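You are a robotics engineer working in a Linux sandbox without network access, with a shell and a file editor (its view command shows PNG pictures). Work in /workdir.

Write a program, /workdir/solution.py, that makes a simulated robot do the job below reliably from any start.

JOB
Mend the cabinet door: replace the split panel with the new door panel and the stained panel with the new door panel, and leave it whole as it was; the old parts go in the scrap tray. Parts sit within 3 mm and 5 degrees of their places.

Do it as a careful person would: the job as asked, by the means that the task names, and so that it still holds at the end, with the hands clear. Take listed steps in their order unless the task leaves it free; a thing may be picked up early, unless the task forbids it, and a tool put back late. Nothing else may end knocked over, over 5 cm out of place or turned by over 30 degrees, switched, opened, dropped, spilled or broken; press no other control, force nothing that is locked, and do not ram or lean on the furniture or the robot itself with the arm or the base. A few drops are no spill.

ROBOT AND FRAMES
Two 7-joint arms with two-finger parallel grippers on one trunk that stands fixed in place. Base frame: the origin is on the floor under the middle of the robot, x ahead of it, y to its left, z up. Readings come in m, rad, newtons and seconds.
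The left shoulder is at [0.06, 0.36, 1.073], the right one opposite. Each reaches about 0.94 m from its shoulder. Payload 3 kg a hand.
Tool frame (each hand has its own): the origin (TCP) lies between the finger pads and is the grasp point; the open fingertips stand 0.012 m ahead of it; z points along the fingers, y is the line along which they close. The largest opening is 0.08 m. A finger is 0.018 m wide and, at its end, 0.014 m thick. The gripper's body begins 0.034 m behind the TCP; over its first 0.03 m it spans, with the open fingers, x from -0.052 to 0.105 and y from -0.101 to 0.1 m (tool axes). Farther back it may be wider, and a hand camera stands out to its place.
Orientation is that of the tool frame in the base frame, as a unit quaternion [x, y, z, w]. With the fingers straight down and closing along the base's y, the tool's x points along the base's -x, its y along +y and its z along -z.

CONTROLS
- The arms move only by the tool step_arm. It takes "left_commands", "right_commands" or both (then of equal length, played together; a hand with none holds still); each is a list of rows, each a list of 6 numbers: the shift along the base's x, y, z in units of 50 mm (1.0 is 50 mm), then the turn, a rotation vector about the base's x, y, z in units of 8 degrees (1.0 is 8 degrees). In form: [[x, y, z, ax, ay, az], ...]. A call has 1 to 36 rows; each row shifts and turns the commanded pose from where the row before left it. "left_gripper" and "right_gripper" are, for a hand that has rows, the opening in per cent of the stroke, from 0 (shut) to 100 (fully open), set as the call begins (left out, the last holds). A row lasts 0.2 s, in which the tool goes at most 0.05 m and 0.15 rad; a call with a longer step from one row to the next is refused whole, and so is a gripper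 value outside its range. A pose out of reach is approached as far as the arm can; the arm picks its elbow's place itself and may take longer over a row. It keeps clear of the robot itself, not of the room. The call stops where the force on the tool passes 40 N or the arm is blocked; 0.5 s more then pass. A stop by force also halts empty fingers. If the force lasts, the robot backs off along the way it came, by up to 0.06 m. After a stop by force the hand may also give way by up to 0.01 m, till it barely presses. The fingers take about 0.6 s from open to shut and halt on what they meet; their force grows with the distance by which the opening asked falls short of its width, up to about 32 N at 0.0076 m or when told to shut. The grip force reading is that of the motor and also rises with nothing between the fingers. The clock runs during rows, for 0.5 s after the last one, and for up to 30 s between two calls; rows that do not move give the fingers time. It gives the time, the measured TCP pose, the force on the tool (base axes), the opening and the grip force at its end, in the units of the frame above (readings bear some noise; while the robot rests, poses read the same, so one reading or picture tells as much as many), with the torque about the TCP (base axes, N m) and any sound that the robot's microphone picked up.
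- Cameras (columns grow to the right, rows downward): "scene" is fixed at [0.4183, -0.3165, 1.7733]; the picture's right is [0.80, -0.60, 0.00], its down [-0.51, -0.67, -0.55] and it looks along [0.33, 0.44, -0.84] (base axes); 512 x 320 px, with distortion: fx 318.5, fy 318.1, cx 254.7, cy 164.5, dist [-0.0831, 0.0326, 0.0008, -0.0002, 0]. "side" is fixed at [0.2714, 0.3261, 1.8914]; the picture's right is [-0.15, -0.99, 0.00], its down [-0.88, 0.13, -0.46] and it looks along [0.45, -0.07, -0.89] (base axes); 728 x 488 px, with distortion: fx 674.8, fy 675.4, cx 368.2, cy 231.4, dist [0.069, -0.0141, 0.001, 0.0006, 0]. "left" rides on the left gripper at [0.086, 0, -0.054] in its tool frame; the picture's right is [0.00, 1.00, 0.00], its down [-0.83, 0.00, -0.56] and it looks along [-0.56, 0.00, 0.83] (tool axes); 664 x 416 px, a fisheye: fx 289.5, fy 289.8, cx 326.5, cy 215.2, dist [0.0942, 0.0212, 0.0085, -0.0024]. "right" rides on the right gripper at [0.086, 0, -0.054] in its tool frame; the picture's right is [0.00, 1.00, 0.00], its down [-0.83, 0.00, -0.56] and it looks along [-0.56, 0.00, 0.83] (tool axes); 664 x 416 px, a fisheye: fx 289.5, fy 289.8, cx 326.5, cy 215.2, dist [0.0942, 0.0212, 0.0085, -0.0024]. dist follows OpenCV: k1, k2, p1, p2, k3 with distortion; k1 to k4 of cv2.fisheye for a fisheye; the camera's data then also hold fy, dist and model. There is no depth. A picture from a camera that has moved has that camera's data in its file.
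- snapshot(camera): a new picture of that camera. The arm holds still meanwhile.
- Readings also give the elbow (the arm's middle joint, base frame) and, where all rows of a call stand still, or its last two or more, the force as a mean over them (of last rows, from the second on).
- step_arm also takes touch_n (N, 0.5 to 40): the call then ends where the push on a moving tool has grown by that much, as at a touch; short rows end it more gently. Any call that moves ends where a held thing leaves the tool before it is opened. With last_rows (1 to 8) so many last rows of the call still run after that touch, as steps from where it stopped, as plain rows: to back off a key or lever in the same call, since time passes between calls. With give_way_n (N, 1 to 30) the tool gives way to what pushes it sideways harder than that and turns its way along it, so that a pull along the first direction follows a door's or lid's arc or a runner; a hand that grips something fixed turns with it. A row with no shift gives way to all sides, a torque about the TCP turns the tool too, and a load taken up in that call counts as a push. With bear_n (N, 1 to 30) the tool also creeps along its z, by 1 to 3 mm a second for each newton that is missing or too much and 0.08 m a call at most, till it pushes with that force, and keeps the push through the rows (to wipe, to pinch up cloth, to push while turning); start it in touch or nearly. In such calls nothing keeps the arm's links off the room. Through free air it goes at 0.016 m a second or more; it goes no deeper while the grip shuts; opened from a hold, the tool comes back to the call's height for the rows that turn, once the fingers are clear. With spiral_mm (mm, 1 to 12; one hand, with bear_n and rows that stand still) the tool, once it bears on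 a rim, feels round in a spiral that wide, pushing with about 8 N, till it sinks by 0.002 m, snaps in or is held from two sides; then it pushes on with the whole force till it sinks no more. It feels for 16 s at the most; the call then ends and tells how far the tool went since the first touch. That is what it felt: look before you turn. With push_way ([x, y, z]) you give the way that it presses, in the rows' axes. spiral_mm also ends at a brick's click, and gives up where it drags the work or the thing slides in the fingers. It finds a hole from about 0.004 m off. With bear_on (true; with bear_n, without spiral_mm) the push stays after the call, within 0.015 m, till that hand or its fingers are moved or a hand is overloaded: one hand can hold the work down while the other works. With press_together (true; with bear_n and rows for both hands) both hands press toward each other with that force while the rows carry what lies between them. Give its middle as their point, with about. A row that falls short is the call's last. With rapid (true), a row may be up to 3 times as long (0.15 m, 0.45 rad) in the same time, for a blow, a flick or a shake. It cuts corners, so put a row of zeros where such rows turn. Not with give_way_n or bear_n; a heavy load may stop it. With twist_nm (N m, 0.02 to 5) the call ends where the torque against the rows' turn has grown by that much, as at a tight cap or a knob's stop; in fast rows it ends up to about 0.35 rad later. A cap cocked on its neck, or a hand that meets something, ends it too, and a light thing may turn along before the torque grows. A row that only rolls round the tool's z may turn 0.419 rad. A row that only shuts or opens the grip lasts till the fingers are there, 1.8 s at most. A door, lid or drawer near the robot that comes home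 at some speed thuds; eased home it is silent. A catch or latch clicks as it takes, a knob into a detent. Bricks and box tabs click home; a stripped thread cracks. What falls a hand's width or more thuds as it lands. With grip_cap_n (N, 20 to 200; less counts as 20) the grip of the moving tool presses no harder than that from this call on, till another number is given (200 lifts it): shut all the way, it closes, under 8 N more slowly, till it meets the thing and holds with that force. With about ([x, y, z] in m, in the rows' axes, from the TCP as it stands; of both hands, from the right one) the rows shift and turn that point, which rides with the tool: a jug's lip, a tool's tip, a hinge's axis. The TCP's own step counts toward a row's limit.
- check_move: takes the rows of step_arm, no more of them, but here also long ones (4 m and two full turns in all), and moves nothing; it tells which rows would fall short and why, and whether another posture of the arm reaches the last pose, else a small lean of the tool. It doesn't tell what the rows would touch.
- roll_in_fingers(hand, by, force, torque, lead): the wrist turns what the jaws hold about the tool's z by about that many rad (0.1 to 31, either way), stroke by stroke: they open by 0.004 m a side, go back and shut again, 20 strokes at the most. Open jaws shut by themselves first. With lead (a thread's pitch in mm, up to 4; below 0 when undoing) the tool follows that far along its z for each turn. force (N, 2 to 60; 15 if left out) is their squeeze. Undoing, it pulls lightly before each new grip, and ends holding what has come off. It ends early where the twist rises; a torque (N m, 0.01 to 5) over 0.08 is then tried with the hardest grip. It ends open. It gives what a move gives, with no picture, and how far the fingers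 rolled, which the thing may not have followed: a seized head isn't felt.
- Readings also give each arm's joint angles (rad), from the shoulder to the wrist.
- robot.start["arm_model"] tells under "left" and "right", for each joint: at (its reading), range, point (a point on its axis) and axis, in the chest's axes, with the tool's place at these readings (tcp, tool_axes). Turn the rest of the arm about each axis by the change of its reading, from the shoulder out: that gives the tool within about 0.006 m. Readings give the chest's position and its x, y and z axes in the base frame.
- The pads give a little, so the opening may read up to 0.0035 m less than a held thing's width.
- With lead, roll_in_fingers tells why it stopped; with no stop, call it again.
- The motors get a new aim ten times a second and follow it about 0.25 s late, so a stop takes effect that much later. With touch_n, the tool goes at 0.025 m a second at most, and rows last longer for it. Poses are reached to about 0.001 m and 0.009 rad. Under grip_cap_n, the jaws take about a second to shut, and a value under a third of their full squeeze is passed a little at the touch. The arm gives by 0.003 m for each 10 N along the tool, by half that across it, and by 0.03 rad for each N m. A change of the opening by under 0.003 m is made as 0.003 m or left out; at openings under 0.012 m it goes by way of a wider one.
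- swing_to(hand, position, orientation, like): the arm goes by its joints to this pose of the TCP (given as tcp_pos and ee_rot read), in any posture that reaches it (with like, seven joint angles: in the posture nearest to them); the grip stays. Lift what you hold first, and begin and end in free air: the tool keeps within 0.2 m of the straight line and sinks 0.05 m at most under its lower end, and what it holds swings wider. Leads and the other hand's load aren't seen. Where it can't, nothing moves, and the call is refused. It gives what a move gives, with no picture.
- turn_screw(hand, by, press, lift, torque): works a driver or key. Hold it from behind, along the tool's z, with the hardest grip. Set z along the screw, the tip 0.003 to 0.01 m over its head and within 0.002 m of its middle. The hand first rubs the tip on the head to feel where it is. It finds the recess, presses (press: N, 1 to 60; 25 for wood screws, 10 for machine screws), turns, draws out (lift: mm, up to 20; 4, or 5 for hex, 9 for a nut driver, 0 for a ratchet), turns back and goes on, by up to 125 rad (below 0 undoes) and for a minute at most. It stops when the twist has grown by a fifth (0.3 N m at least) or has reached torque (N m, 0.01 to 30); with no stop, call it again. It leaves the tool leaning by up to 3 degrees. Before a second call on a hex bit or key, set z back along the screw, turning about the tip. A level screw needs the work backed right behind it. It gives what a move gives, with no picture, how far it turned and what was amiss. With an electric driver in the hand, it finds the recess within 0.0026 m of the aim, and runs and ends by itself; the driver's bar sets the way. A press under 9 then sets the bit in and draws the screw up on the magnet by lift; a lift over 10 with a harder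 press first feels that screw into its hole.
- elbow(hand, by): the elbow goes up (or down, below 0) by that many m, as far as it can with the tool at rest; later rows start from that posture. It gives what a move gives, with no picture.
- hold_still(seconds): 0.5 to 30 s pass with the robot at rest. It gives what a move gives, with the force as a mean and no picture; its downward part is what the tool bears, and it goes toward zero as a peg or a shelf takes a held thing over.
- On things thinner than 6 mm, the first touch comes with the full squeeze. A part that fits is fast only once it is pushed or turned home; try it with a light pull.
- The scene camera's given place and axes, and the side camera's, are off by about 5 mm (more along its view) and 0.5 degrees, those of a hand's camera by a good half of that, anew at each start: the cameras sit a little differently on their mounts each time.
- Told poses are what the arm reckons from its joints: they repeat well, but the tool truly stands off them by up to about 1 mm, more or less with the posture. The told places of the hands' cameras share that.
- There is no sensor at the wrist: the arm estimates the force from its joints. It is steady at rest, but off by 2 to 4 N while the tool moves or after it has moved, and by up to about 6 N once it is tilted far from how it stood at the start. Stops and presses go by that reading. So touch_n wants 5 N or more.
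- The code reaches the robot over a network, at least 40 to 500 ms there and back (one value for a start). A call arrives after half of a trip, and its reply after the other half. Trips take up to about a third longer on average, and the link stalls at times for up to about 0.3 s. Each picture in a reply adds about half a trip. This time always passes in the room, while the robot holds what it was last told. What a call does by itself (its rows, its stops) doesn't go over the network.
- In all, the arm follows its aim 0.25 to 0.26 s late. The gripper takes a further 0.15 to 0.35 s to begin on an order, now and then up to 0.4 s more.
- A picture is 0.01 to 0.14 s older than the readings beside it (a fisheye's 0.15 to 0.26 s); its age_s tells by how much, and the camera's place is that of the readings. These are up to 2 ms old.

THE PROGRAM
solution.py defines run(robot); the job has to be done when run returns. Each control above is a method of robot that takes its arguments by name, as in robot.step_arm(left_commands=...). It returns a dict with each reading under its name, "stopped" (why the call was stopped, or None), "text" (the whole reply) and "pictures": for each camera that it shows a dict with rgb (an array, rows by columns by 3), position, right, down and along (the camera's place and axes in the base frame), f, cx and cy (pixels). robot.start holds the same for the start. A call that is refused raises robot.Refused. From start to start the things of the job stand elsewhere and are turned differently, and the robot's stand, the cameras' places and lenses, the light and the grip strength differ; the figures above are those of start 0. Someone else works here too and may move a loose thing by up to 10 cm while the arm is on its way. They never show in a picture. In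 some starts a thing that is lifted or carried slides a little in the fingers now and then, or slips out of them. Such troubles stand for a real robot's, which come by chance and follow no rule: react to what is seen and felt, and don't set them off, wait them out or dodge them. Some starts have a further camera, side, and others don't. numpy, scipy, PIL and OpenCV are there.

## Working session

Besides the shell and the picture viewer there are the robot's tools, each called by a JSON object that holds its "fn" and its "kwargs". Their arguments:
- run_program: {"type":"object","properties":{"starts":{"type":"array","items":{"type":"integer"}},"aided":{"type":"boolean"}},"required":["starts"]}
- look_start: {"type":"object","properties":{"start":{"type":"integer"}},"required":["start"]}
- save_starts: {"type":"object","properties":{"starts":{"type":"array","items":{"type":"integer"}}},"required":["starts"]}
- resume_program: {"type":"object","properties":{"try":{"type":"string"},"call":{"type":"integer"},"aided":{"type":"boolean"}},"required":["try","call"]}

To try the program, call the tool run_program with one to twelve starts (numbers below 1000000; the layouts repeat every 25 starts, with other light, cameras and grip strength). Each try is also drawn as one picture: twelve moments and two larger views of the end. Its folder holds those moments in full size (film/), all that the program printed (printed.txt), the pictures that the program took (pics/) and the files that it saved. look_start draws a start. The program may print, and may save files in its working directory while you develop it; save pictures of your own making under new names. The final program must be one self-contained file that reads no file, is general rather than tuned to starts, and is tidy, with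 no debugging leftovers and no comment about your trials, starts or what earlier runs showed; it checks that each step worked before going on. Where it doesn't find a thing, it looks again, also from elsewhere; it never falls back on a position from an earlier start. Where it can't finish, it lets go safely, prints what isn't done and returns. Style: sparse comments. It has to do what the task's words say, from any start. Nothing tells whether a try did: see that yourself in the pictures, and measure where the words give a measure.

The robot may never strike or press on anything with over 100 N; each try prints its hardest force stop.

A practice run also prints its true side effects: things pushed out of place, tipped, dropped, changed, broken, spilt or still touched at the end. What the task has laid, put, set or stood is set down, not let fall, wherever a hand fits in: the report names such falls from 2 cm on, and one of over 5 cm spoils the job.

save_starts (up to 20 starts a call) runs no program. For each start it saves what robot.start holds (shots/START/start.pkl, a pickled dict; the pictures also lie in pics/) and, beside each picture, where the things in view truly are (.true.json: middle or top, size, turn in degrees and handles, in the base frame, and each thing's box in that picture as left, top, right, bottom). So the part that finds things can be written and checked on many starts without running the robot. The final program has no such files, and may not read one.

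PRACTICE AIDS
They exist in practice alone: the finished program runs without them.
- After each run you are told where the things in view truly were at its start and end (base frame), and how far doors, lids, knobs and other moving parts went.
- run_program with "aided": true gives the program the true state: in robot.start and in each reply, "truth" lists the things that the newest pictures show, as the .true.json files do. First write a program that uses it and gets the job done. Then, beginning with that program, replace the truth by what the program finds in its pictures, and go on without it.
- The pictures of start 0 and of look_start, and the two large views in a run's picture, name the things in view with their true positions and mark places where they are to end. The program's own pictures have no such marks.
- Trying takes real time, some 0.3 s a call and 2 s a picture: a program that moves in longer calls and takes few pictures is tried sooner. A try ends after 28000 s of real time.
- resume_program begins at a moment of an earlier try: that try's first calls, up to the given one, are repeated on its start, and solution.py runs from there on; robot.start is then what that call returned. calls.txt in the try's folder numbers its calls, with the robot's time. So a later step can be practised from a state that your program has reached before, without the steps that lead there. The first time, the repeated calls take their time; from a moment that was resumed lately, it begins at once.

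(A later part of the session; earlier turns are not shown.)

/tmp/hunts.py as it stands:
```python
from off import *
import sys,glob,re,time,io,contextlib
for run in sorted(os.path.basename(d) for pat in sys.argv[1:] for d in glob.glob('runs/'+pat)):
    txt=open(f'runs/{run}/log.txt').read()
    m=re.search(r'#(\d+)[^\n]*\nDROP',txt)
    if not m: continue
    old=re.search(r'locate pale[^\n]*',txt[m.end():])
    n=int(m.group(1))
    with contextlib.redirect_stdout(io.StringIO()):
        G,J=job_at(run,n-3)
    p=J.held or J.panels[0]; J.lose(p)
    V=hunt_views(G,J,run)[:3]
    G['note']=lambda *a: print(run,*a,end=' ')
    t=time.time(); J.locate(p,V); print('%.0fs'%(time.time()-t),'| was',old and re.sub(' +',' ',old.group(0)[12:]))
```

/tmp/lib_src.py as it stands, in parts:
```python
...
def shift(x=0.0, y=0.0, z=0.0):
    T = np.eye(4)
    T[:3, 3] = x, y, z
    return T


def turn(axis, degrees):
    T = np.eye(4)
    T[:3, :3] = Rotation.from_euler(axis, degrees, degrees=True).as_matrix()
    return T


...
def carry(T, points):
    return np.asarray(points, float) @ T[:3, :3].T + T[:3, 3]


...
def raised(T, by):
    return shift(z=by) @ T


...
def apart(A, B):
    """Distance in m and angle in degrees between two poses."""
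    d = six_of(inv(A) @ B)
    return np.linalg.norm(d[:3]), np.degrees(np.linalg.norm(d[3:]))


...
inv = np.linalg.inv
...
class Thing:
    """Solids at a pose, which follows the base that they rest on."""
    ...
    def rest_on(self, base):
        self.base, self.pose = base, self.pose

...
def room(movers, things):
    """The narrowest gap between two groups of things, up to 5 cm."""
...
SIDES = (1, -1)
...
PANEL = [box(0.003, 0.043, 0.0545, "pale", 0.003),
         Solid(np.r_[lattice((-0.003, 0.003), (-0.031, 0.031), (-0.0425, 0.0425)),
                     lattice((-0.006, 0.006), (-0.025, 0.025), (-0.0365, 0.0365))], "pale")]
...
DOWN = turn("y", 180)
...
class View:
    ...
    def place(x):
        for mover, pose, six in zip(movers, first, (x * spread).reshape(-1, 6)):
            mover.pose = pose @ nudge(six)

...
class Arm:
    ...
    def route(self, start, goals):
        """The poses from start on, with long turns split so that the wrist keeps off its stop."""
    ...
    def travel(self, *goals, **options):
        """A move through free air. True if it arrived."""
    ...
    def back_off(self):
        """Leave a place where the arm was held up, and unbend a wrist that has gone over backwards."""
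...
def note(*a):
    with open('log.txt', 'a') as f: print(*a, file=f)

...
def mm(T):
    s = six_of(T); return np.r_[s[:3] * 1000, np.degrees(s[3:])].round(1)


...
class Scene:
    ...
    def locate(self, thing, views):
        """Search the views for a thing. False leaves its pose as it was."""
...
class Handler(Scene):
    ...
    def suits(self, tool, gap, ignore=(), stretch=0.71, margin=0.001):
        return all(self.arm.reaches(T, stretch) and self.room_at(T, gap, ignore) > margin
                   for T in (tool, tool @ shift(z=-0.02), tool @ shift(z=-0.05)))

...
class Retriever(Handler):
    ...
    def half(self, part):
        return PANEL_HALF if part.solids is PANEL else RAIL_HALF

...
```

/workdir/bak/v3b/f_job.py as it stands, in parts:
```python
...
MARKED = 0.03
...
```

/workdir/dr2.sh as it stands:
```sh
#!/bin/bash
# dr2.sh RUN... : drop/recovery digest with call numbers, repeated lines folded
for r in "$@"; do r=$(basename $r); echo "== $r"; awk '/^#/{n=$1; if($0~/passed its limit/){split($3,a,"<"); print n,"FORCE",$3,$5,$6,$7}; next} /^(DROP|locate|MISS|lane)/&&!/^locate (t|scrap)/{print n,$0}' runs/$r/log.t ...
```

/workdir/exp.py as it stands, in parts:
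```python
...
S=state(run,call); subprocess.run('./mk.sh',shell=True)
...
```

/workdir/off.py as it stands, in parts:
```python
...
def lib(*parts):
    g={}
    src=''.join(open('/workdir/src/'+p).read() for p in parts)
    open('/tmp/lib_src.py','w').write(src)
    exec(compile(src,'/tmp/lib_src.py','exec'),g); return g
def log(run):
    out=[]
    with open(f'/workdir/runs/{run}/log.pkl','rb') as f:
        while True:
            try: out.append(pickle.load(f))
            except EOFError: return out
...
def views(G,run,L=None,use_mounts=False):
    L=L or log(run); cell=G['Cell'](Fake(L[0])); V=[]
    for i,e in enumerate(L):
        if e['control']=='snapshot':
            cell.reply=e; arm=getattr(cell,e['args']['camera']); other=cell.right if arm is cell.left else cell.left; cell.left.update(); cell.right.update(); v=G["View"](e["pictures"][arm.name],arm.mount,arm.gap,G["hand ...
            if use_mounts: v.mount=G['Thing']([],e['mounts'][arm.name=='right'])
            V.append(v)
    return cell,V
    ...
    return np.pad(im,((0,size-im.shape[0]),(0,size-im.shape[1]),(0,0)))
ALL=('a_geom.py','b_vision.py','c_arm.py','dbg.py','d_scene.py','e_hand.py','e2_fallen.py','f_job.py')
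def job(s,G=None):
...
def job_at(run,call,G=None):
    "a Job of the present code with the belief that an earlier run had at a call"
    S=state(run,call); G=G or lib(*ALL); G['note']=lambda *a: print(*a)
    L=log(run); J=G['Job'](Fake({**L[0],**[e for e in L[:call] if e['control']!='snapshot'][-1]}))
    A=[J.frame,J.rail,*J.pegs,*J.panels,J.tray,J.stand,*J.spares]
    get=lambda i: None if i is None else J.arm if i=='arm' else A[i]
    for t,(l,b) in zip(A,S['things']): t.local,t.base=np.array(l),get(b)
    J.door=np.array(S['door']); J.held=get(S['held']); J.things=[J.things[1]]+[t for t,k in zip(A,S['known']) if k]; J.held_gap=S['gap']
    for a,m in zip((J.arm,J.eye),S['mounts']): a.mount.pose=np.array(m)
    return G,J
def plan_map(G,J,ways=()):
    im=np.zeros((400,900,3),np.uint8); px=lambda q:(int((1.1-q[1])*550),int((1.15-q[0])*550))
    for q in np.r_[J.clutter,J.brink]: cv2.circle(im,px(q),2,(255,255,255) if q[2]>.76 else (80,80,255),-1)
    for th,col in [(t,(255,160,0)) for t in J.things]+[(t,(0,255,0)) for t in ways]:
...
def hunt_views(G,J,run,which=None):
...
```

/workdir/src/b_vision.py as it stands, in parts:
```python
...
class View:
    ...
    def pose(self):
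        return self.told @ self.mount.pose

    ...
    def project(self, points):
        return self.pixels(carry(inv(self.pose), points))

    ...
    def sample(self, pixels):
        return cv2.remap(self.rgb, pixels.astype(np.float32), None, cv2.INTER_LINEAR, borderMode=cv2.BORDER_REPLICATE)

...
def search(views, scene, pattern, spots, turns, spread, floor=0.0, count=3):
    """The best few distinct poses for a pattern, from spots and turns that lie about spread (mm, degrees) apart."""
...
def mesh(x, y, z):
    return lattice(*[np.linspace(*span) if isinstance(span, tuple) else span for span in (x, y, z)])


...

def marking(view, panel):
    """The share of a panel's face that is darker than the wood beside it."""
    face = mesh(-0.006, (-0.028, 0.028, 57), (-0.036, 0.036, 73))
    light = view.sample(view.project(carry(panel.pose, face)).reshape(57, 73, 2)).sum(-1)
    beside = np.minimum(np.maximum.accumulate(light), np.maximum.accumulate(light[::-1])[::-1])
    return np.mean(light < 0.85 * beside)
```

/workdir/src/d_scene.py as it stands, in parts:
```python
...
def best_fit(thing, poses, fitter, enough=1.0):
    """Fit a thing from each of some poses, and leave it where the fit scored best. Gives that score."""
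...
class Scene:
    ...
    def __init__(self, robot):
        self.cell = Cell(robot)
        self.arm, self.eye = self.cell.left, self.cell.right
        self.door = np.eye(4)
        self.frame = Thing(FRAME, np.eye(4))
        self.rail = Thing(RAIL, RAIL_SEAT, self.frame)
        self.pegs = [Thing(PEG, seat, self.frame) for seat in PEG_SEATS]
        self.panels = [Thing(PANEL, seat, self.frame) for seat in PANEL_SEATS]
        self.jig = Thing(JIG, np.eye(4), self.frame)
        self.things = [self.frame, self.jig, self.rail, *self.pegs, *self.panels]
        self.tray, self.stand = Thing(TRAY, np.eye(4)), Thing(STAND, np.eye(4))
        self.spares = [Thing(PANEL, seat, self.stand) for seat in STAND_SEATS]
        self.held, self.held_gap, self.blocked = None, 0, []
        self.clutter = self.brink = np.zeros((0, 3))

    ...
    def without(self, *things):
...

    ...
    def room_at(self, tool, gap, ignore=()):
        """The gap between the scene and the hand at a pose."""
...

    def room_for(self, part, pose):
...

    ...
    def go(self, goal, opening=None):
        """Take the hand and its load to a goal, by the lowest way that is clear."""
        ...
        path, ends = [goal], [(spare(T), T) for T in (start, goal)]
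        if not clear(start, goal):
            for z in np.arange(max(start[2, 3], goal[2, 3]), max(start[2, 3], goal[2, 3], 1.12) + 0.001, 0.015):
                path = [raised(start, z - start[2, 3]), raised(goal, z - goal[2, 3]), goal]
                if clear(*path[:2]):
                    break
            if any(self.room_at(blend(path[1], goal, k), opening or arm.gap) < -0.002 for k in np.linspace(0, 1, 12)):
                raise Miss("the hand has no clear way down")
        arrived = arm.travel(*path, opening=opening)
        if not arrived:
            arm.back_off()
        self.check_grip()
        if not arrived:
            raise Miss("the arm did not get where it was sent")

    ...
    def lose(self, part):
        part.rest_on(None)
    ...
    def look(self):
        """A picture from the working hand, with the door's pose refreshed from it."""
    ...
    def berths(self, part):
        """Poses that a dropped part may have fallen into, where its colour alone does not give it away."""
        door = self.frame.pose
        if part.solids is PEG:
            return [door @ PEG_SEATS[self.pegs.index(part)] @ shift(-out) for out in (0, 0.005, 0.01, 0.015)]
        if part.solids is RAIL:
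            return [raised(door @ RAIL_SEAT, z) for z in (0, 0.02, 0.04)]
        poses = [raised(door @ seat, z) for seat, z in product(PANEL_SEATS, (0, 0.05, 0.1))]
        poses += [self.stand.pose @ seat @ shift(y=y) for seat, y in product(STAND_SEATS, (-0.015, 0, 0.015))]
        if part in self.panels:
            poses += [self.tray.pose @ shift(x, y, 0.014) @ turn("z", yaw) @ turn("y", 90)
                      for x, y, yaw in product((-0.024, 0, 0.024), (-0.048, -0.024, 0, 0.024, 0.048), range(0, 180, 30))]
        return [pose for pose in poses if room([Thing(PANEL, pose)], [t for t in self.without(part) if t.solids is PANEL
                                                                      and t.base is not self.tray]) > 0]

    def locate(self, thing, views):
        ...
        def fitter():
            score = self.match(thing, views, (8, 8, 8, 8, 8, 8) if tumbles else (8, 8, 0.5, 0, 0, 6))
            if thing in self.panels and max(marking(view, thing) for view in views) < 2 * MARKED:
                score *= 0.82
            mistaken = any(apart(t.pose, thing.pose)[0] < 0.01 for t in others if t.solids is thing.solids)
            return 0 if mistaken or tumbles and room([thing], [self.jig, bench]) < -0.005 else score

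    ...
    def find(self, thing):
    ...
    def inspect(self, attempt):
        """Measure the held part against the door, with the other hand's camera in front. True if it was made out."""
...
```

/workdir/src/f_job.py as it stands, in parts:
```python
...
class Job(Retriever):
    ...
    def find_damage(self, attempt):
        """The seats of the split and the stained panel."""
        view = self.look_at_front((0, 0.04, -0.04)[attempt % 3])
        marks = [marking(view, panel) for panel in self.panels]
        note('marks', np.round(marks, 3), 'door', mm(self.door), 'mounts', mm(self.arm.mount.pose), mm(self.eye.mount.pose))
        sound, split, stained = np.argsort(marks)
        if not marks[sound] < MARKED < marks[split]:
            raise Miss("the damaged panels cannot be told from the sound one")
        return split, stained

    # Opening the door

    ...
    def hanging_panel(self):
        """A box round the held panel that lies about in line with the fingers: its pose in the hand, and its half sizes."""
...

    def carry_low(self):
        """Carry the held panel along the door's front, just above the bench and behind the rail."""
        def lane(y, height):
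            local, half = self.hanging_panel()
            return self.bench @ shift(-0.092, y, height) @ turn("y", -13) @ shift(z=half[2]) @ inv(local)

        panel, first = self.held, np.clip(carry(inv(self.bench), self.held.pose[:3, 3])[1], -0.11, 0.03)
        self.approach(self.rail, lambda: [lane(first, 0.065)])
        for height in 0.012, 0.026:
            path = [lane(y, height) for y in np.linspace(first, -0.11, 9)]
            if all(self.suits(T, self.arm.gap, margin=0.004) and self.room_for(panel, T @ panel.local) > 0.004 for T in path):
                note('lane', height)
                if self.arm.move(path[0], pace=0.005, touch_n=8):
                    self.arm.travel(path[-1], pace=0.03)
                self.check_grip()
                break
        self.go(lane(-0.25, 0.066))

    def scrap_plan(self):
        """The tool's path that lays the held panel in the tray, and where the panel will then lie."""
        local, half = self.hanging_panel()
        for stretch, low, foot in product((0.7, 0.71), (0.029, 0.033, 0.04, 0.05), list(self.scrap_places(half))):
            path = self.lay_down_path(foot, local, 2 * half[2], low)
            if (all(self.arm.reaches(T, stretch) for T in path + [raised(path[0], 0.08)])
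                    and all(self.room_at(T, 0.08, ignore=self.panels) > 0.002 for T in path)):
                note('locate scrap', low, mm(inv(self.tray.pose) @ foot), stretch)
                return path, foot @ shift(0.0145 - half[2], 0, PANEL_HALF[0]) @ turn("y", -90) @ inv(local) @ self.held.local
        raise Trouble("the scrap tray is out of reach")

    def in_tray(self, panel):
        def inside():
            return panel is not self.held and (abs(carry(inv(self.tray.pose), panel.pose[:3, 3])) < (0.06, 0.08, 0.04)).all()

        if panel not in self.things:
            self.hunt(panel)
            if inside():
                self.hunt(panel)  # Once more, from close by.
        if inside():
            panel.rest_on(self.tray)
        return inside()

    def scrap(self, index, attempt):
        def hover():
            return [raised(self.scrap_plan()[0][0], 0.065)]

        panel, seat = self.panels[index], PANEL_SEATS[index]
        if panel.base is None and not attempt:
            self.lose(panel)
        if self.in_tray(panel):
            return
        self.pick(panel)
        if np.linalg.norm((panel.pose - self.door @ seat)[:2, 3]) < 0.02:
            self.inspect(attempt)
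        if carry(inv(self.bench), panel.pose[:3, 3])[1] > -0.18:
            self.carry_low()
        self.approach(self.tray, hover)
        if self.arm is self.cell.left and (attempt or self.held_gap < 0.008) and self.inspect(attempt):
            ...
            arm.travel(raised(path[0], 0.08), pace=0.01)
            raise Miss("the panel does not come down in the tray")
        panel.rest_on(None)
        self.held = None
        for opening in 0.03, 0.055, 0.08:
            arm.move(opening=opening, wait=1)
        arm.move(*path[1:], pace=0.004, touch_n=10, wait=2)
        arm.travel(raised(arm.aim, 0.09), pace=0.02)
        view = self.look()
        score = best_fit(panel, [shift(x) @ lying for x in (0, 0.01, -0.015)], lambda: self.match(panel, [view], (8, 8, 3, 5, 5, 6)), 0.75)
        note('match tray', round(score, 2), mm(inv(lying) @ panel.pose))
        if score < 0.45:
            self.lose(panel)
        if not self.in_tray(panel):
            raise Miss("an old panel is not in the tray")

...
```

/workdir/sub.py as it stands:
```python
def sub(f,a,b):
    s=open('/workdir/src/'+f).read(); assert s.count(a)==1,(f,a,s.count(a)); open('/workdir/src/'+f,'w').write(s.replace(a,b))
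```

View /workdir/v/a.png

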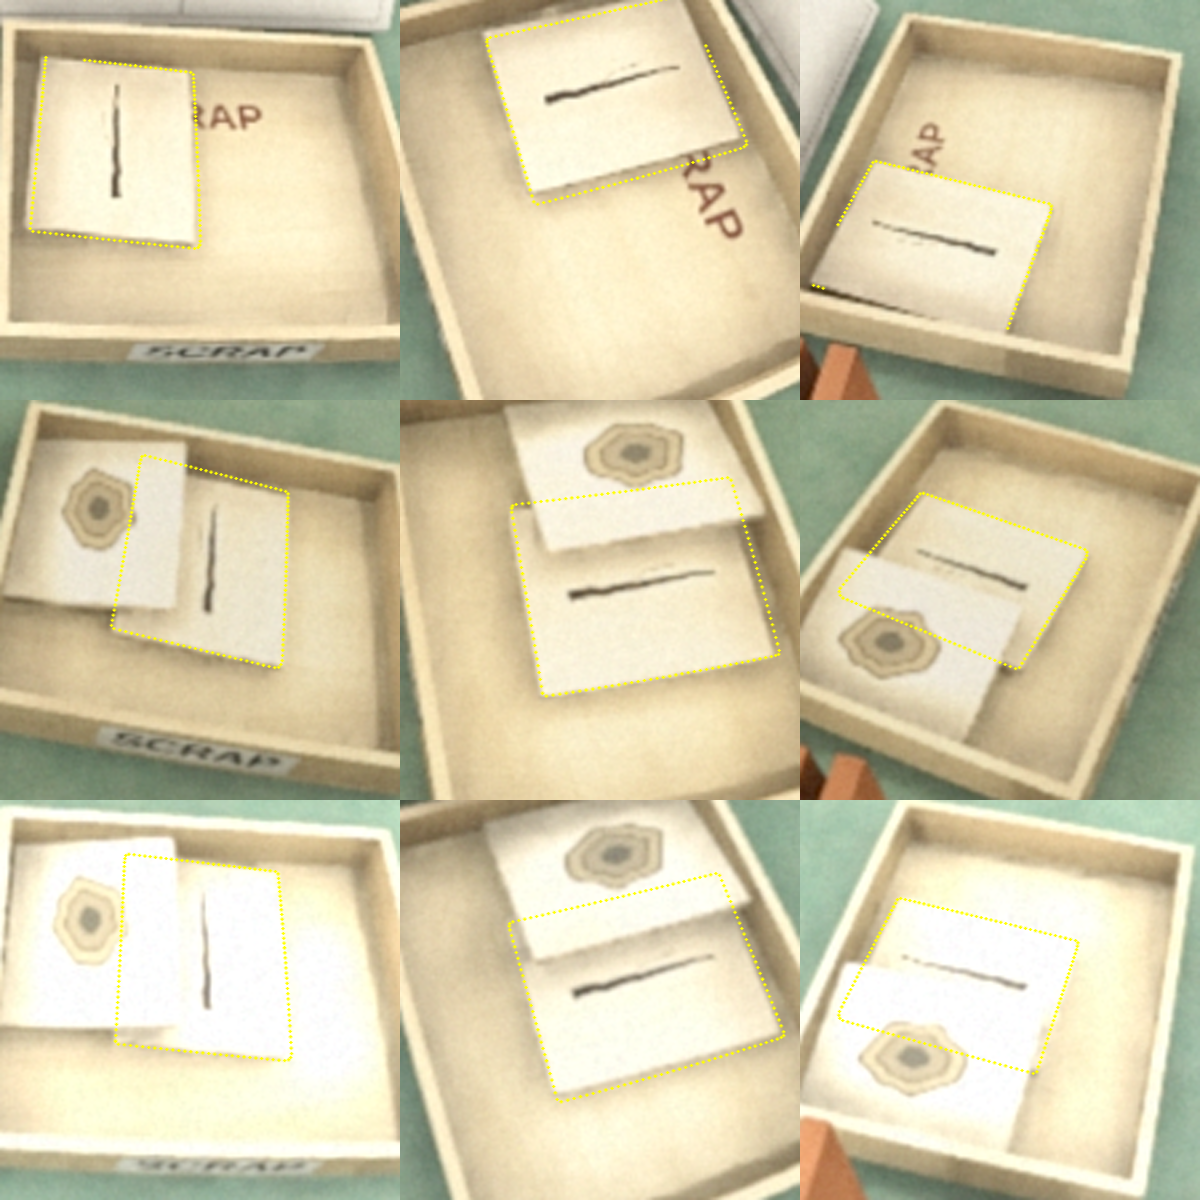

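```bash
cd /workdir && python3 - <<'E'
from sub import sub
s=open('src/b_vision.py').read()
i=s.index('def marking(view, panel):')
s=s[:i]+'''def blemish(view, panel):
    """How much darker than the wood beside it each spot on a panel's face is."""
    side = np.sign(carry(inv(panel.pose), view.pose[:3, 3])[0])
    face = mesh(0.006 * side, (-0.028, 0.028, 57), (-0.036, 0.036, 73))
    light = view.sample(view.project(carry(panel.pose, face)).reshape(57, 73, 2)).sum(-1) + 1
    return 1 - light / np.minimum(np.maximum.accumulate(light), np.maximum.accumulate(light[::-1])[::-1])


def marking(view, panel):
    """The share of a panel's face that is blemished."""
    return np.mean(blemish(view, panel) > 0.15)


def resemblance(first, second):
    """How alike two blemishes are, up to 1, whichever way round and if a few millimetres off."""
    first, second = (cv2.GaussianBlur(spots, (0, 0), 1.5) for spots in (first, second))
    return max(cv2.matchTemplate(first, second[6:-6, 6:-6][::i, ::j], cv2.TM_CCOEFF_NORMED).max() for i, j in product(SIDES, SIDES))
'''
open('src/b_vision.py','w').write(s)
E
cat > /tmp/ncc.py <<'E'
import sys; sys.path.insert(0,'/workdir')
from off import *
import io,contextlib,re,glob
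G=lib(*ALL)
def arr(s): return np.array([float(x) for x in s.split()])
for run in sorted(os.path.basename(d) for pat in sys.argv[1:] for d in glob.glob('runs/'+pat)):
    L=log(run); cell,V=views(G,run,L,True); txt=open(f'runs/{run}/log.txt').read()
    D=arr(re.search(r'door \[([^]]*)\]',txt).group(1))*G['METRIC']; D=G['nudge'](D)
    v0=[v for v in V if any(w.startswith('find_damage') for w in v.where)][-1]
    T=[G['blemish'](v0,G['Thing'](G['PANEL'],D@s)) for s in G['PANEL_SEATS'][:2]]
    Y=G['nudge'](arr(re.findall(r'locate tray[^[]*\[([^]]*)\]',txt)[-1])*G['METRIC'])
    out=[]
    for v in [v for v in V if v.where[1].startswith('scrap')]:
        best=[]
        for t in T:
            best.append(max(G['resemblance'](G['blemish'](v,G['Thing']([],Y@G['shift'](x,y,.014)@G['turn']('z',a)@G['turn']('y',90))),t) for x in np.arange(-.036,.04,.012) for y in np.arange(-.06,.065,.012) for a in range(0,180,15)))
        out.append('%.2f %.2f'%tuple(best))
    print(run,' | '.join(out),flush=True)
E
time python3 /tmp/ncc.py '068_*' '066_start9[67]' '066_start10[04]'
```

```text
066_start100 
066_start104 
066_start96 
066_start97 
068_start105 
068_start106 
068_start107 
068_start108 
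068_start109 
068_start110 
068_start111 
068_start112 
068_start113 
068_start114 
068_start115 
068_start116 
real	0m20.613s
user	0m18.356s
sys	0m2.347s
```

```bash
cd /workdir && python3 - <<'E'
from off import *
L=log('068_start105'); print([e['where'] for e in L if e['control']=='snapshot' and any('scrap' in w for w in e['where'])])
E
sed -i "s/v.where\[1\].startswith('scrap')/v.where[2].startswith('scrap')/" /tmp/ncc.py; time python3 /tmp/ncc.py '068_*' '066_start9[67]' '066_start10[04]'
```

```text
[['look', 'look:860', 'inspect:1039', 'scrap:1667', 'persist:1525', 'mend:1847'], ['look', 'inspect:1039', 'scrap:1667', 'persist:1525', 'mend:1847'], ['look', 'look:860', 'approach:993', 'carry_low:1622', 'scrap:1669', 'persist:1525'], ['look', 'look:860', 'approach:993', 'scrap:1670', 'persist:1525', 'mend:1847'], ['look', 'look:860', 'scrap:1687', 'persist:1525', 'mend:1847'], ['look', 'look:860', 'inspect:1039', 'scrap:1667', 'persist:1525', 'mend:1847'], ['look', 'inspect:1039', 'scrap:1667', 'persist:1525', 'mend:1847'], ['look', 'look:860', 'approach:993', 'carry_low:1622', 'scrap:1669', 'persist:1525'], ['look', 'look:860', 'approach:993', 'scrap:1670', 'persist:1525', 'mend:1847'], ['look', 'look:860', 'scrap:1687', 'persist:1525', 'mend:1847']]
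066_start100 0.83 0.67 | 0.98 0.56 | 0.97 0.55 | 0.96 0.95
066_start104 0.81 0.64 | 0.98 0.58 | 0.97 0.58 | 0.82 0.95
066_start96 0.74 0.74 | 0.97 0.65 | 0.97 0.54 | 0.96 0.96
066_start97 0.79 0.63 | 0.97 0.63 | 0.96 0.67 | 0.93 0.98
068_start105 0.78 0.68 | 0.98 0.56 | 0.97 0.63 | 0.95 0.96
068_start106 0.76 0.74 | 0.98 0.64 | 0.98 0.67 | 0.97 0.99
068_start107 0.86 0.69 | 0.97 0.69 | 0.98 0.63 | 0.96 0.99
068_start108 0.81 0.63 | 0.98 0.53 | 0.97 0.56 | 0.96 0.97
068_start109 0.69 0.74 | 0.98 0.59 | 0.97 0.63 | 0.82 0.96
068_start110 0.87 0.60 | 0.98 0.65 | 0.97 0.66
068_start111 0.87 0.65 | 0.99 0.63 | 0.98 0.62 | 0.97 0.97
068_start112 0.86 0.74 | 0.98 0.66 | 0.97 0.66 | 0.98 0.98
068_start113 0.62 0.68 | 0.98 0.64 | 0.97 0.64 | 0.97 0.99
068_start114 0.76 0.66 | 0.98 0.63 | 0.98 0.65 | 0.97 0.97
068_start115 0.81 0.72 | 0.98 0.62 | 0.97 0.66 | 0.97 0.98
068_start116 0.86 0.61 | 0.98 0.65 | 0.98 0.65 | 0.85 0.97
real	6m25.099s
user	6m20.831s
sys	0m2.243s
```

```bash
cd /workdir && python3 - <<'E'
from sub import sub
sub('d_scene.py','''self.held, self.held_gap, self.blocked = None, 0, []''','''self.held, self.held_gap, self.blocked, self.blemishes = None, 0, [], {}''')
sub('d_scene.py','''        if part in self.panels:
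            poses += [self.tray.pose @ shift(x, y, 0.014) @ turn("z", yaw) @ turn("y", 90)
                      for x, y, yaw in product((-0.024, 0, 0.024), (-0.048, -0.024, 0, 0.024, 0.048), range(0, 180, 30))]
        return [pose for pose in poses if room([Thing(PANEL, pose)], [t for t in self.without(part) if t.solids is PANEL
                                                                      and t.base is not self.tray]) > 0]
''','''        return [pose for pose in poses if room([Thing(PANEL, pose)], [t for t in self.without(part) if t.solids is PANEL]) > 0]

    def recognise(self, panel, views):
        """How well the views show an old panel's own blemish where the panel is thought to be."""
        return max(resemblance(blemish(view, panel), self.blemishes[panel]) for view in views)

    def within_tray(self, panel):
        return panel is not self.held and (abs(carry(inv(self.tray.pose), panel.pose[:3, 3])) < (0.06, 0.08, 0.04)).all()
''')
sub('d_scene.py','''            if thing in self.panels and max(marking(view, thing) for view in views) < 2 * MARKED:
                score *= 0.82
''','''            if thing in self.panels and self.recognise(thing, views) < 0.88:
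                score *= 0 if self.within_tray(thing) else 0.82
''')
sub('f_job.py','''        return split, stained

''','''        self.blemishes = {panel: blemish(view, panel) for panel in self.panels}
        return split, stained

''')
s=open('src/f_job.py').read()
a,b=s.index('    def in_tray(self, panel):'),s.index('    def scrap(self, index, attempt):')
s=s[:a]+'''    def shows_in_tray(self, panel):
        """Search a picture of the tray's floor for an old panel's blemish."""
        before, view = panel.pose, self.look()
        places = [self.tray.pose @ shift(x, y, 0.014) @ turn("z", yaw) @ turn("y", 90)
                  for x, y, yaw in mesh((-0.036, 0.036, 7), (-0.06, 0.06, 11), range(0, 180, 15))]
        places.sort(key=lambda place: apart(place, before)[0] - 0.2 * abs(place[:3, 2] @ before[:3, 2]))
        score = best_fit(panel, places, lambda: float(self.recognise(panel, [view]) > 0.92), 0.99)
        note('match tray', score, mm(inv(before) @ panel.pose)[:3], round(self.recognise(panel, [view]), 2))
        return score > 0

    def in_tray(self, panel):
        if panel not in self.things:
            self.go(shift(*self.tray.pose[:3, 3]) @ shift(-0.13, 0.05, 0.2) @ DOWN, 0.08)
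            if self.shows_in_tray(panel):
                self.things.append(panel)
        self.find(panel)
        if self.within_tray(panel):
            panel.rest_on(self.tray)
        return panel.base is self.tray

'''+s[b:]
a,b=s.index('        view = self.look()\n        score = best_fit(panel, [shift(x) @ lying'),s.index('            self.lose(panel)\n        if not self.in_tray(panel):')
s=s[:a]+'''        panel.pose = lying
        if not self.shows_in_tray(panel):
'''+s[b:]
open('src/f_job.py','w').write(s)
E
sed -n '/def shows_in_tray/,/# Closing/p' src/f_job.py; grep -n "def best_fit" -A10 src/d_scene.py
```

```text
    def shows_in_tray(self, panel):
        """Search a picture of the tray's floor for an old panel's blemish."""
        before, view = panel.pose, self.look()
        places = [self.tray.pose @ shift(x, y, 0.014) @ turn("z", yaw) @ turn("y", 90)
                  for x, y, yaw in mesh((-0.036, 0.036, 7), (-0.06, 0.06, 11), range(0, 180, 15))]
        places.sort(key=lambda place: apart(place, before)[0] - 0.2 * abs(place[:3, 2] @ before[:3, 2]))
        score = best_fit(panel, places, lambda: float(self.recognise(panel, [view]) > 0.92), 0.99)
        note('match tray', score, mm(inv(before) @ panel.pose)[:3], round(self.recognise(panel, [view]), 2))
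        return score > 0

    def in_tray(self, panel):
        if panel not in self.things:
            self.go(shift(*self.tray.pose[:3, 3]) @ shift(-0.13, 0.05, 0.2) @ DOWN, 0.08)
            if self.shows_in_tray(panel):
                self.things.append(panel)
        self.find(panel)
        if self.within_tray(panel):
            panel.rest_on(self.tray)
        return panel.base is self.tray

    def scrap(self, index, attempt):
        def hover():
            return [raised(self.scrap_plan()[0][0], 0.065)]

        panel, seat = self.panels[index], PANEL_SEATS[index]
        if panel.base is None and not attempt:
            self.lose(panel)
        if self.in_tray(panel):
            return
        self.pick(panel)
        if np.linalg.norm((panel.pose - self.door @ seat)[:2, 3]) < 0.02:
            self.inspect(attempt)
        if carry(inv(self.bench), panel.pose[:3, 3])[1] > -0.18:
            self.carry_low()
        self.approach(self.tray, hover)
        if self.arm is self.cell.left and (attempt or self.held_gap < 0.008) and self.inspect(attempt):
            self.go(*hover())
        arm, (path, lying) = self.arm, self.scrap_plan()
        if arm.move(raised(path[0], 0.012), pace=0.01, touch_n=8):
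            arm.move(path[0], pace=0.002, touch_n=6)
        self.check_grip()
        note('feed tray', round(1000 * (arm.pose[2, 3] - path[0][2, 3]), 1))
        if arm.pose[2, 3] > path[0][2, 3] + 0.03:
            arm.travel(raised(path[0], 0.08), pace=0.01)
            raise Miss("the panel does not come down in the tray")
        panel.rest_on(None)
        self.held = None
        for opening in 0.03, 0.055, 0.08:
            arm.move(opening=opening, wait=1)
        arm.move(*path[1:], pace=0.004, touch_n=10, wait=2)
        arm.travel(raised(arm.aim, 0.09), pace=0.02)
        panel.pose = lying
        if not self.shows_in_tray(panel):
            self.lose(panel)
        if not self.in_tray(panel):
            raise Miss("an old panel is not in the tray")

    # Closing it
14:def best_fit(thing, poses, fitter, enough=1.0):
15-    """Fit a thing from each of some poses, and leave it where the fit scored best. Gives that score."""
16-    best = 0, thing.pose
17-    for tried, thing.pose in enumerate(poses, 1):
18-        best = max(best, (fitter(), thing.pose), key=lambda found: found[0])
19-        if best[0] > enough - 0.002 * tried:
20-            break
21-    score, thing.pose = best
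22-    return score
23-
24-
```

```bash
cd /workdir && python3 - <<'E'
from sub import sub
sub('f_job.py','''        places.sort(key=lambda place: apart(place, before)[0] - 0.2 * abs(place[:3, 2] @ before[:3, 2]))
        score = best_fit(panel, places, lambda: float(self.recognise(panel, [view]) > 0.92), 0.99)
        note('match tray', score, mm(inv(before) @ panel.pose)[:3], round(self.recognise(panel, [view]), 2))
        return score > 0
''','''        for panel.pose in sorted(places, key=lambda place: apart(place, before)[0] - 0.2 * abs(place[:3, 2] @ before[:3, 2])):
            if self.recognise(panel, [view]) > 0.92:
                note('match tray', round(self.recognise(panel, [view]), 2), mm(inv(before) @ panel.pose)[:3])
                return True
        note('locate tray: not in it')
        panel.pose = before
        return False
''')
# offline helpers: carry the blemishes along
s=open('off.py').read()
s=s.replace("""    for a,m in zip((J.arm,J.eye),S['mounts']): a.mount.pose=np.array(m)
    return G,J""","""    for a,m in zip((J.arm,J.eye),S['mounts']): a.mount.pose=np.array(m)
    if 'blemish' in G:
        v=[v for v in views(G,run,L,True)[1] if any(w.startswith('find_damage') for w in v.where)][-1]
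        J.blemishes={p:G['blemish'](v,G['Thing'](G['PANEL'],J.door@s)) for p,s in zip(J.panels,G['PANEL_SEATS'])}
    return G,J""")
open('off.py','w').write(s)
E
cat > /tmp/tr2.py <<'E'
import sys; sys.path.insert(0,'/workdir')
from off import *
import io,contextlib
for run,call in (('068_start110',118),('066_start100',130),('066_start96',130)):
    with contextlib.redirect_stdout(io.StringIO()): G,J=job_at(run,call)
    J.lose(J.panels[1]); V=hunt_views(G,J,run); print(run,len(V))
    for sel in V[:3],V[:7][-7:],V[-3:]: J.locate(J.panels[1],sel)
E
python3 /tmp/tr2.py; PYTHONPATH=. python3 /tmp/hunts.py '058_*' '059_*'
```

```text
068_start110 10
locate pale 3 0.4 [ 569.  -227.   802.5  105.6   56.1  -47.7]
locate pale 7 0.21 [517.7 244.9 784.9  -0.7 145.4  -3.1]
locate pale 3 0.26 [694.9 529.4 799.7  -0.6  -3.9 -17.7]
066_start100 6
locate pale 3 0.47 [634.6 816.2 807.9  42.7  81.7  41.1]
locate pale 6 0.52 [636.9 826.1 805.6  38.3  94.7  58.2]
locate pale 3 0.49 [636.  853.2 795.9  35.5  92.8  52. ]
066_start96 6
locate pale 3 0.4 [ 735.4  233.3  819.6   25.6  -53.6 -167.4]
locate pale 6 0.48 [731.9 242.  828.7 -10.7 160.  -10.2]
locate pale 3 0.54 [728.8 201.1 851.2 -23.2 115.3 113.8]Traceback (most recent call last):
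  File "/tmp/hunts.py", line 1, in <module>
    from off import *
  File "/workdir/off.py", line 2, in <module>
    import pickle, numpy as np, cv2, os
ModuleNotFoundError: No module named 'cv2'
```

```bash
cd /workdir && echo $PYTHONPATH; PYTHONPATH=$PYTHONPATH:. python3 /tmp/hunts.py '058_*' '059_*'; N=14 W=90 ./dr2.sh runs/059_*
```

```text
058_start10 locate pale 3 0.9 [630.7 398.  763.6 -82.5  47.   44.6] 4s | was 3 0.9 [630.7 398. 763.6 -82.4 47. 44.5]
058_start12 locate pale 3 0.94 [630.3 436.6 764.2  80.1  43.1 -46.8] 3s | was 3 0.94 [630.3 436.6 764.2 80.1 43. -46.7]
058_start13 locate pale 3 0.84 [636.3 205.5 764.5 -77.   51.7  33.3] 4s | was 3 0.85 [636.2 205.4 764.7 86.9 33.9 -52.6]
058_start14 locate pale 3 0.92 [628.8 210.5 783.9 -69.8  66.9  71.8] 4s | was 3 0.94 [628.9 210.6 784.1 -69.6 67.3 72.1]
058_start15 locate pale 3 0.97 [814.1  33.8 769.  -50.9  97.3  17.3] 4s | was 3 0.97 [814.2 33.8 769. -50.9 97.3 17.4]
058_start8 locate pale 3 0.91 [605.   95.5 777.9  16.8 116.3  -9.8] 4s | was 3 0.91 [605. 95.5 777.9 16.8 116.3 -9.8]
059_start10 locate pale 3 0.89 [629.8 349.6 763.5  80.   44.6 -45.2] 4s | was 3 0.86 [629.7 349.6 763.5 -83. 46.2 45.8]
059_start13 locate pale 3 0.86 [638.6 151.3 770.9  -0.1  55.3  -0.5] 4s | was 3 0.9 [ 638.8 151.2 770.9 -160. 0.2 82.3]
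059_start14 locate pale 3 0.91 [658.7 391.1 807.5 125.6 -38.4 -87.4] 4s | was 3 0.42 [707.5 -97.7 755.8 -62.6 74.8 62.3]
059_start16 locate pale 3 0.92 [639.8 309.8 753.9  -1.3  78.    1.1] 4s | was 3 0.92 [ 639.8 309.8 754.3 138. 1.7 -113.6]
059_start17 locate pale 3 0.85 [614.9 120.7 765.4  94.6  18.7 -67.7] 3s | was 3 0.85 [614.8 120.6 765.4 94.6 18.7 -67.7]
059_start18 locate pale 3 0.92 [619.8  45.3 780.6   9.7 122.7 122.4] 3s | was 3 0.46 [716.5 388.3 886.1 5.8 4.1 -9.6]
== 059_start10
#71 DROP scrap the split panel [0.5998, 0.2886, 0.8833] 0.0
#72 MISS scrap a part slipped out of the fingers
#78 locate pale 3 0.86 [629 349 763 -83 46 45.8]
#78 MISS waits a fallen panel has to wait till the rail is off the bench
#111 lane 0.012
#117 MISS scrap a part slipped out of the fingers
#122 locate pale 3 0.87 [717 -79 752 -5 93 4.8]
#216 locate pale 3 0.91 [629 349 763 -82 43 44.9]
#216 locate drag left 4 4 [ -0 0 -10 0 0 80 ] [629 349 739 0 0 91.2] [599 349 739 0 0 91.2
#223 locate drag left 8 8 [ -0 0 -10 -0 0 -80 ] [623 348 739 -0 -0 -90.6] [ 583 348 739 -0
#237 locate pale 3 0.94 [617 321 747 -70 64 61 ]
#237 locate drag left 3 3 [ -0 0 -10 -0 0 -60 ] [617 321 739 -0 -0 -92.9] [597 321 739 -0 
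#237 MISS scrap the hand has no clear way down
#237 locate drag left 3 3 [ -0 0 -10 -0 0 -60 ] [617 321 739 -0 -0 -92.9] [597 321 739 -0 
== 059_start13
#69 lane 0.012
#75 DROP scrap the split panel [0.5984, 0.0753, 0.9007] 0.0
#76 MISS scrap a part slipped out of the fingers
#81 locate pale 3 0 [ 638 151 770 -160 0 82.3]
#81 MISS waits a fallen panel has to wait till the rail is off the bench
#216 locate pale 3 0.88 [639 151 771 0 53 0.5]
#216 locate drag left 6 6 [ 16 6 -13 44 7 -154.4] [639 151 739 0 0 0.1] [589 151 739 0 0 0
#230 locate pale 3 0.85 [637 151 771 0 53 0.6]
#230 locate drag left 6 6 [ 16 6 -13 44 7 -154.4] [637 151 739 0 0 0.2] [587 151 739 0 0 0
#244 locate pale 3 0.88 [635 150 770 0 54 0.7]
#244 locate drag left 5 5 [ 16 6 -13 44 7 -154.4] [635 150 739 0 0 0.1] [595 150 739 0 0 0
#257 locate pale 3 0.86 [ 633 151 770 -158 -1 83.8]
#257 locate drag left 5 5 [ 16 6 -13 44 7 -154.4] [633 151 739 0 0 0.3] [593 151 739 0 0 0
#272 locate pale 3 0.87 [621 151 765 0 62 0.3]
== 059_start14
#70 DROP scrap the split panel [0.5996, 0.3397, 0.9672] 0.0
#71 MISS scrap a part slipped out of the fingers
#76 locate pale 3 0.42 [707 -97 755 -62 74 62.3]
#78 locate pale 4 0.91 [658 391 807 125 -38 -87.2]
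#87 lane 0.012
   (+1 alike)
#157 locate pale 3 0.89 [720 -27 759 -2 93 -16.8]
== 059_start16
#70 DROP scrap the split panel [0.6001, 0.3379, 1.0487] 0.0
#71 MISS scrap a part slipped out of the fingers
#76 locate pale 3 0.92 [ 639 309 754 138 1 -113.6]
#76 MISS waits a fallen panel has to wait till the rail is off the bench
#116 locate red 3 0.21 [716 291 910 0 3 0.4]
#118 locate red 4 0.13 [714 290 910 0 9 0.4]
#120 locate red 5 0.03 [716 290 928 7 2 0.4]
#122 locate red 6 0.16 [719 288 909 0 -4 0.5]
#124 locate red 7 0.26 [703 306 816 0 -85 -0 ]
#126 locate red 8 0.15 [714 291 910 0 8 0.3]
#128 locate red 9 0.38 [708 294 806 -1 16 -1.1]
#128 MISS waits a part is nowhere to be seen
== 059_start17
#69 lane 0.026
#75 DROP scrap the split panel [0.5993, 0.0584, 0.8984] 0.0
#76 MISS scrap a part slipped out of the fingers
#81 locate pale 3 0.85 [614 120 765 94 18 -67.7]
#81 MISS waits a fallen panel has to wait till the rail is off the bench
#188 MISS fit_peg a part lies where the fingers cannot take it
   (+7 alike)
#188 MISS waits a part lies where the fingers cannot take it
#196 locate pale 3 0.89 [716 -30 752 2 89 4.1]
#200 locate brown 1 0.38 [641 130 745 0 0 24.1]
#202 locate brown 2 0.56 [635 127 745 0 0 19.9]
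#206 locate brown 1 0.37 [643 128 745 0 0 21.8]
#208 locate brown 2 0.56 [635 128 745 0 0 19.3]
#212 locate brown 1 0.47 [ 532 -303 745 0 0 -0.5]
== 059_start18
#68 lane 0.012
#74 DROP scrap the split panel [0.5997, 0.0605, 0.8971] 0.0
#75 MISS scrap a part slipped out of the fingers
#80 locate pale 3 0.46 [716 388 886 5 4 -9.6]
#82 locate pale 4 0.55 [ 762 -135 745 -49 80 52.2]
#84 locate pale 5 0.41 [ 760 -137 747 -49 74 52.7]
#86 locate pale 6 0.55 [ 761 -138 745 -49 76 53.1]
#119 lane 0.012
#199 locate brown 1 0.87 [ 577 -107 746 0 0 -77.8]
```

```bash
cd /workdir && rm -rf bak/v4i && cp -r src bak/v4i && python3 - <<'E'
from sub import sub
s=open('src/f_job.py').read()
a,b=s.index('    def carry_low(self):'),s.index('    def scrap_plan(self):')
s=s[:a]+'''    def carry_low(self):
        """Carry the held panel from above its seat along the door's front, low down and far from the bench's edge."""
        panel, (local, half) = self.held, self.hanging_panel()
        first = min(carry(inv(self.bench), panel.pose[:3, 3])[1], 0.08)
        for height in np.arange(0.05, 0.16, 0.005):
            path = [self.bench @ shift(-0.025, y, height) @ turn("y", -13) @ shift(z=half[2]) @ inv(local)
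                    for y in np.linspace(first, -0.23, 17)]
            if all(self.suits(T, self.arm.gap, margin=0.006) and self.room_for(panel, T @ panel.local) > 0.006 for T in path):
                note('lane', round(height, 3))
                return self.follow(raised(path[0], self.arm.aim[2, 3] - path[0][2, 3]), path[0], path[-1])

'''+s[b:]
open('src/f_job.py','w').write(s)
sub('f_job.py','''            self.inspect(attempt)
        if carry(inv(self.bench), panel.pose[:3, 3])[1] > -0.18:
            self.carry_low()
''','''            self.inspect(attempt)
            self.carry_low()
''')
sub('d_scene.py','''        arrived = arm.travel(*path, opening=opening)
        if not arrived:
            arm.back_off()
''','''        self.follow(*path, opening=opening)

    def follow(self, *path, opening=None):
        arrived = self.arm.travel(*path, opening=opening)
        if not arrived:
            self.arm.back_off()
''')
E
cat > /tmp/p1.py <<'E'
import sys; sys.path.insert(0,'/workdir')
from off import *
import io,contextlib
for run in sys.argv[1:]:
  L=log(run)
  for call in [i+2 for i,e in enumerate(L) if e['control']=='snapshot' and e['where'][1].startswith('inspect') and e['where'][2].startswith('scrap')]:
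    with contextlib.redirect_stdout(io.StringIO()): G,J=job_at(run,call)
    J.arm.aim=J.arm.pose
    def follow(*p,opening=None):
        P=J.arm.route(J.arm.aim,p); B=[G['blend'](a,b,k) for a,b in zip(P,P[1:]) for k in np.linspace(0,1,15)]
        print(run,call,[np.round(T[:3,3],3).tolist() for T in P],'hand %.4f panel %.4f'%(min(J.room_at(T,.012) for T in B),min(J.room_for(J.held,T@J.held.local) for T in B)))
    J.follow=follow; J.carry_low()
E
python3 /tmp/p1.py 068_start105 068_start109
```

```text
lane 0.08
068_start105 71 [[0.71, 0.372, 1.034], [0.689, 0.381, 1.034], [0.667, 0.389, 1.034], [0.667, 0.389, 0.898], [0.668, 0.079, 0.898]] hand 0.0068 panel 0.0101
lane 0.08
068_start105 120 [[0.71, 0.289, 0.999], [0.667, 0.289, 0.999], [0.667, 0.289, 0.899], [0.668, 0.06, 0.899]] hand 0.0064 panel 0.0096
lane 0.08
068_start109 68 [[0.709, 0.321, 1.036], [0.688, 0.33, 1.036], [0.667, 0.339, 1.036], [0.667, 0.339, 0.897], [0.667, 0.029, 0.897]] hand 0.0061 panel 0.0093
lane 0.08
068_start109 117 [[0.71, 0.237, 0.998], [0.667, 0.237, 0.998], [0.667, 0.237, 0.897], [0.667, 0.009, 0.897]] hand 0.0065 panel 0.0094
```

```bash
cd /workdir && ls && cat mk.sh clean.sh && wc -l src/*.py && ls bak && ls runs | tail -15
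```

```text
__pycache__
bak
brief.sh
build.sh
clean.sh
dr.sh
dr2.sh
events.py
ex
ex.sh
ex_lib.py
exp.py
fk.py
jl.py
kin.py
lg.sh
mk.sh
o.sh
off.py
pics
pics.py
pv.py
runs
shots
solution.py
src
start0
sub.py
sumlog.sh
tools.py
v
./build.sh a_geom.py b_vision.py c_arm.py dbg.py d_scene.py e_hand.py e2_fallen.py f_job.py "$@"
#!/bin/bash
# final build: no dbg, no notes
cd /workdir/src; cat a_geom.py b_vision.py c_arm.py d_scene.py e_hand.py e2_fallen.py f_job.py | grep -v '^\s*note(' > ../solution.py; python3 -m py_compile ../solution.py; grep -n 'note(\|mm(' ../solution.py; wc -l ../solution.py
  244 src/a_geom.py
  316 src/b_vision.py
  146 src/c_arm.py
  326 src/d_scene.py
   30 src/dbg.py
  260 src/e2_fallen.py
  203 src/e_hand.py
  354 src/f_job.py
   15 src/t_survey.py
    3 src/z_cfg.py
   17 src/z_dev.py
   40 src/z_drop.py
 1954 total
e_job_v2.py
v1
v2
v3
v3b
v4a
v4b
v4c
v4d
v4e
v4f
v4g
v4h
v4i
066_start98
066_start99
067_start104
068_start105
068_start106
068_start107
068_start108
068_start109
068_start110
068_start111
068_start112
068_start113
068_start114
068_start115
068_start116
```

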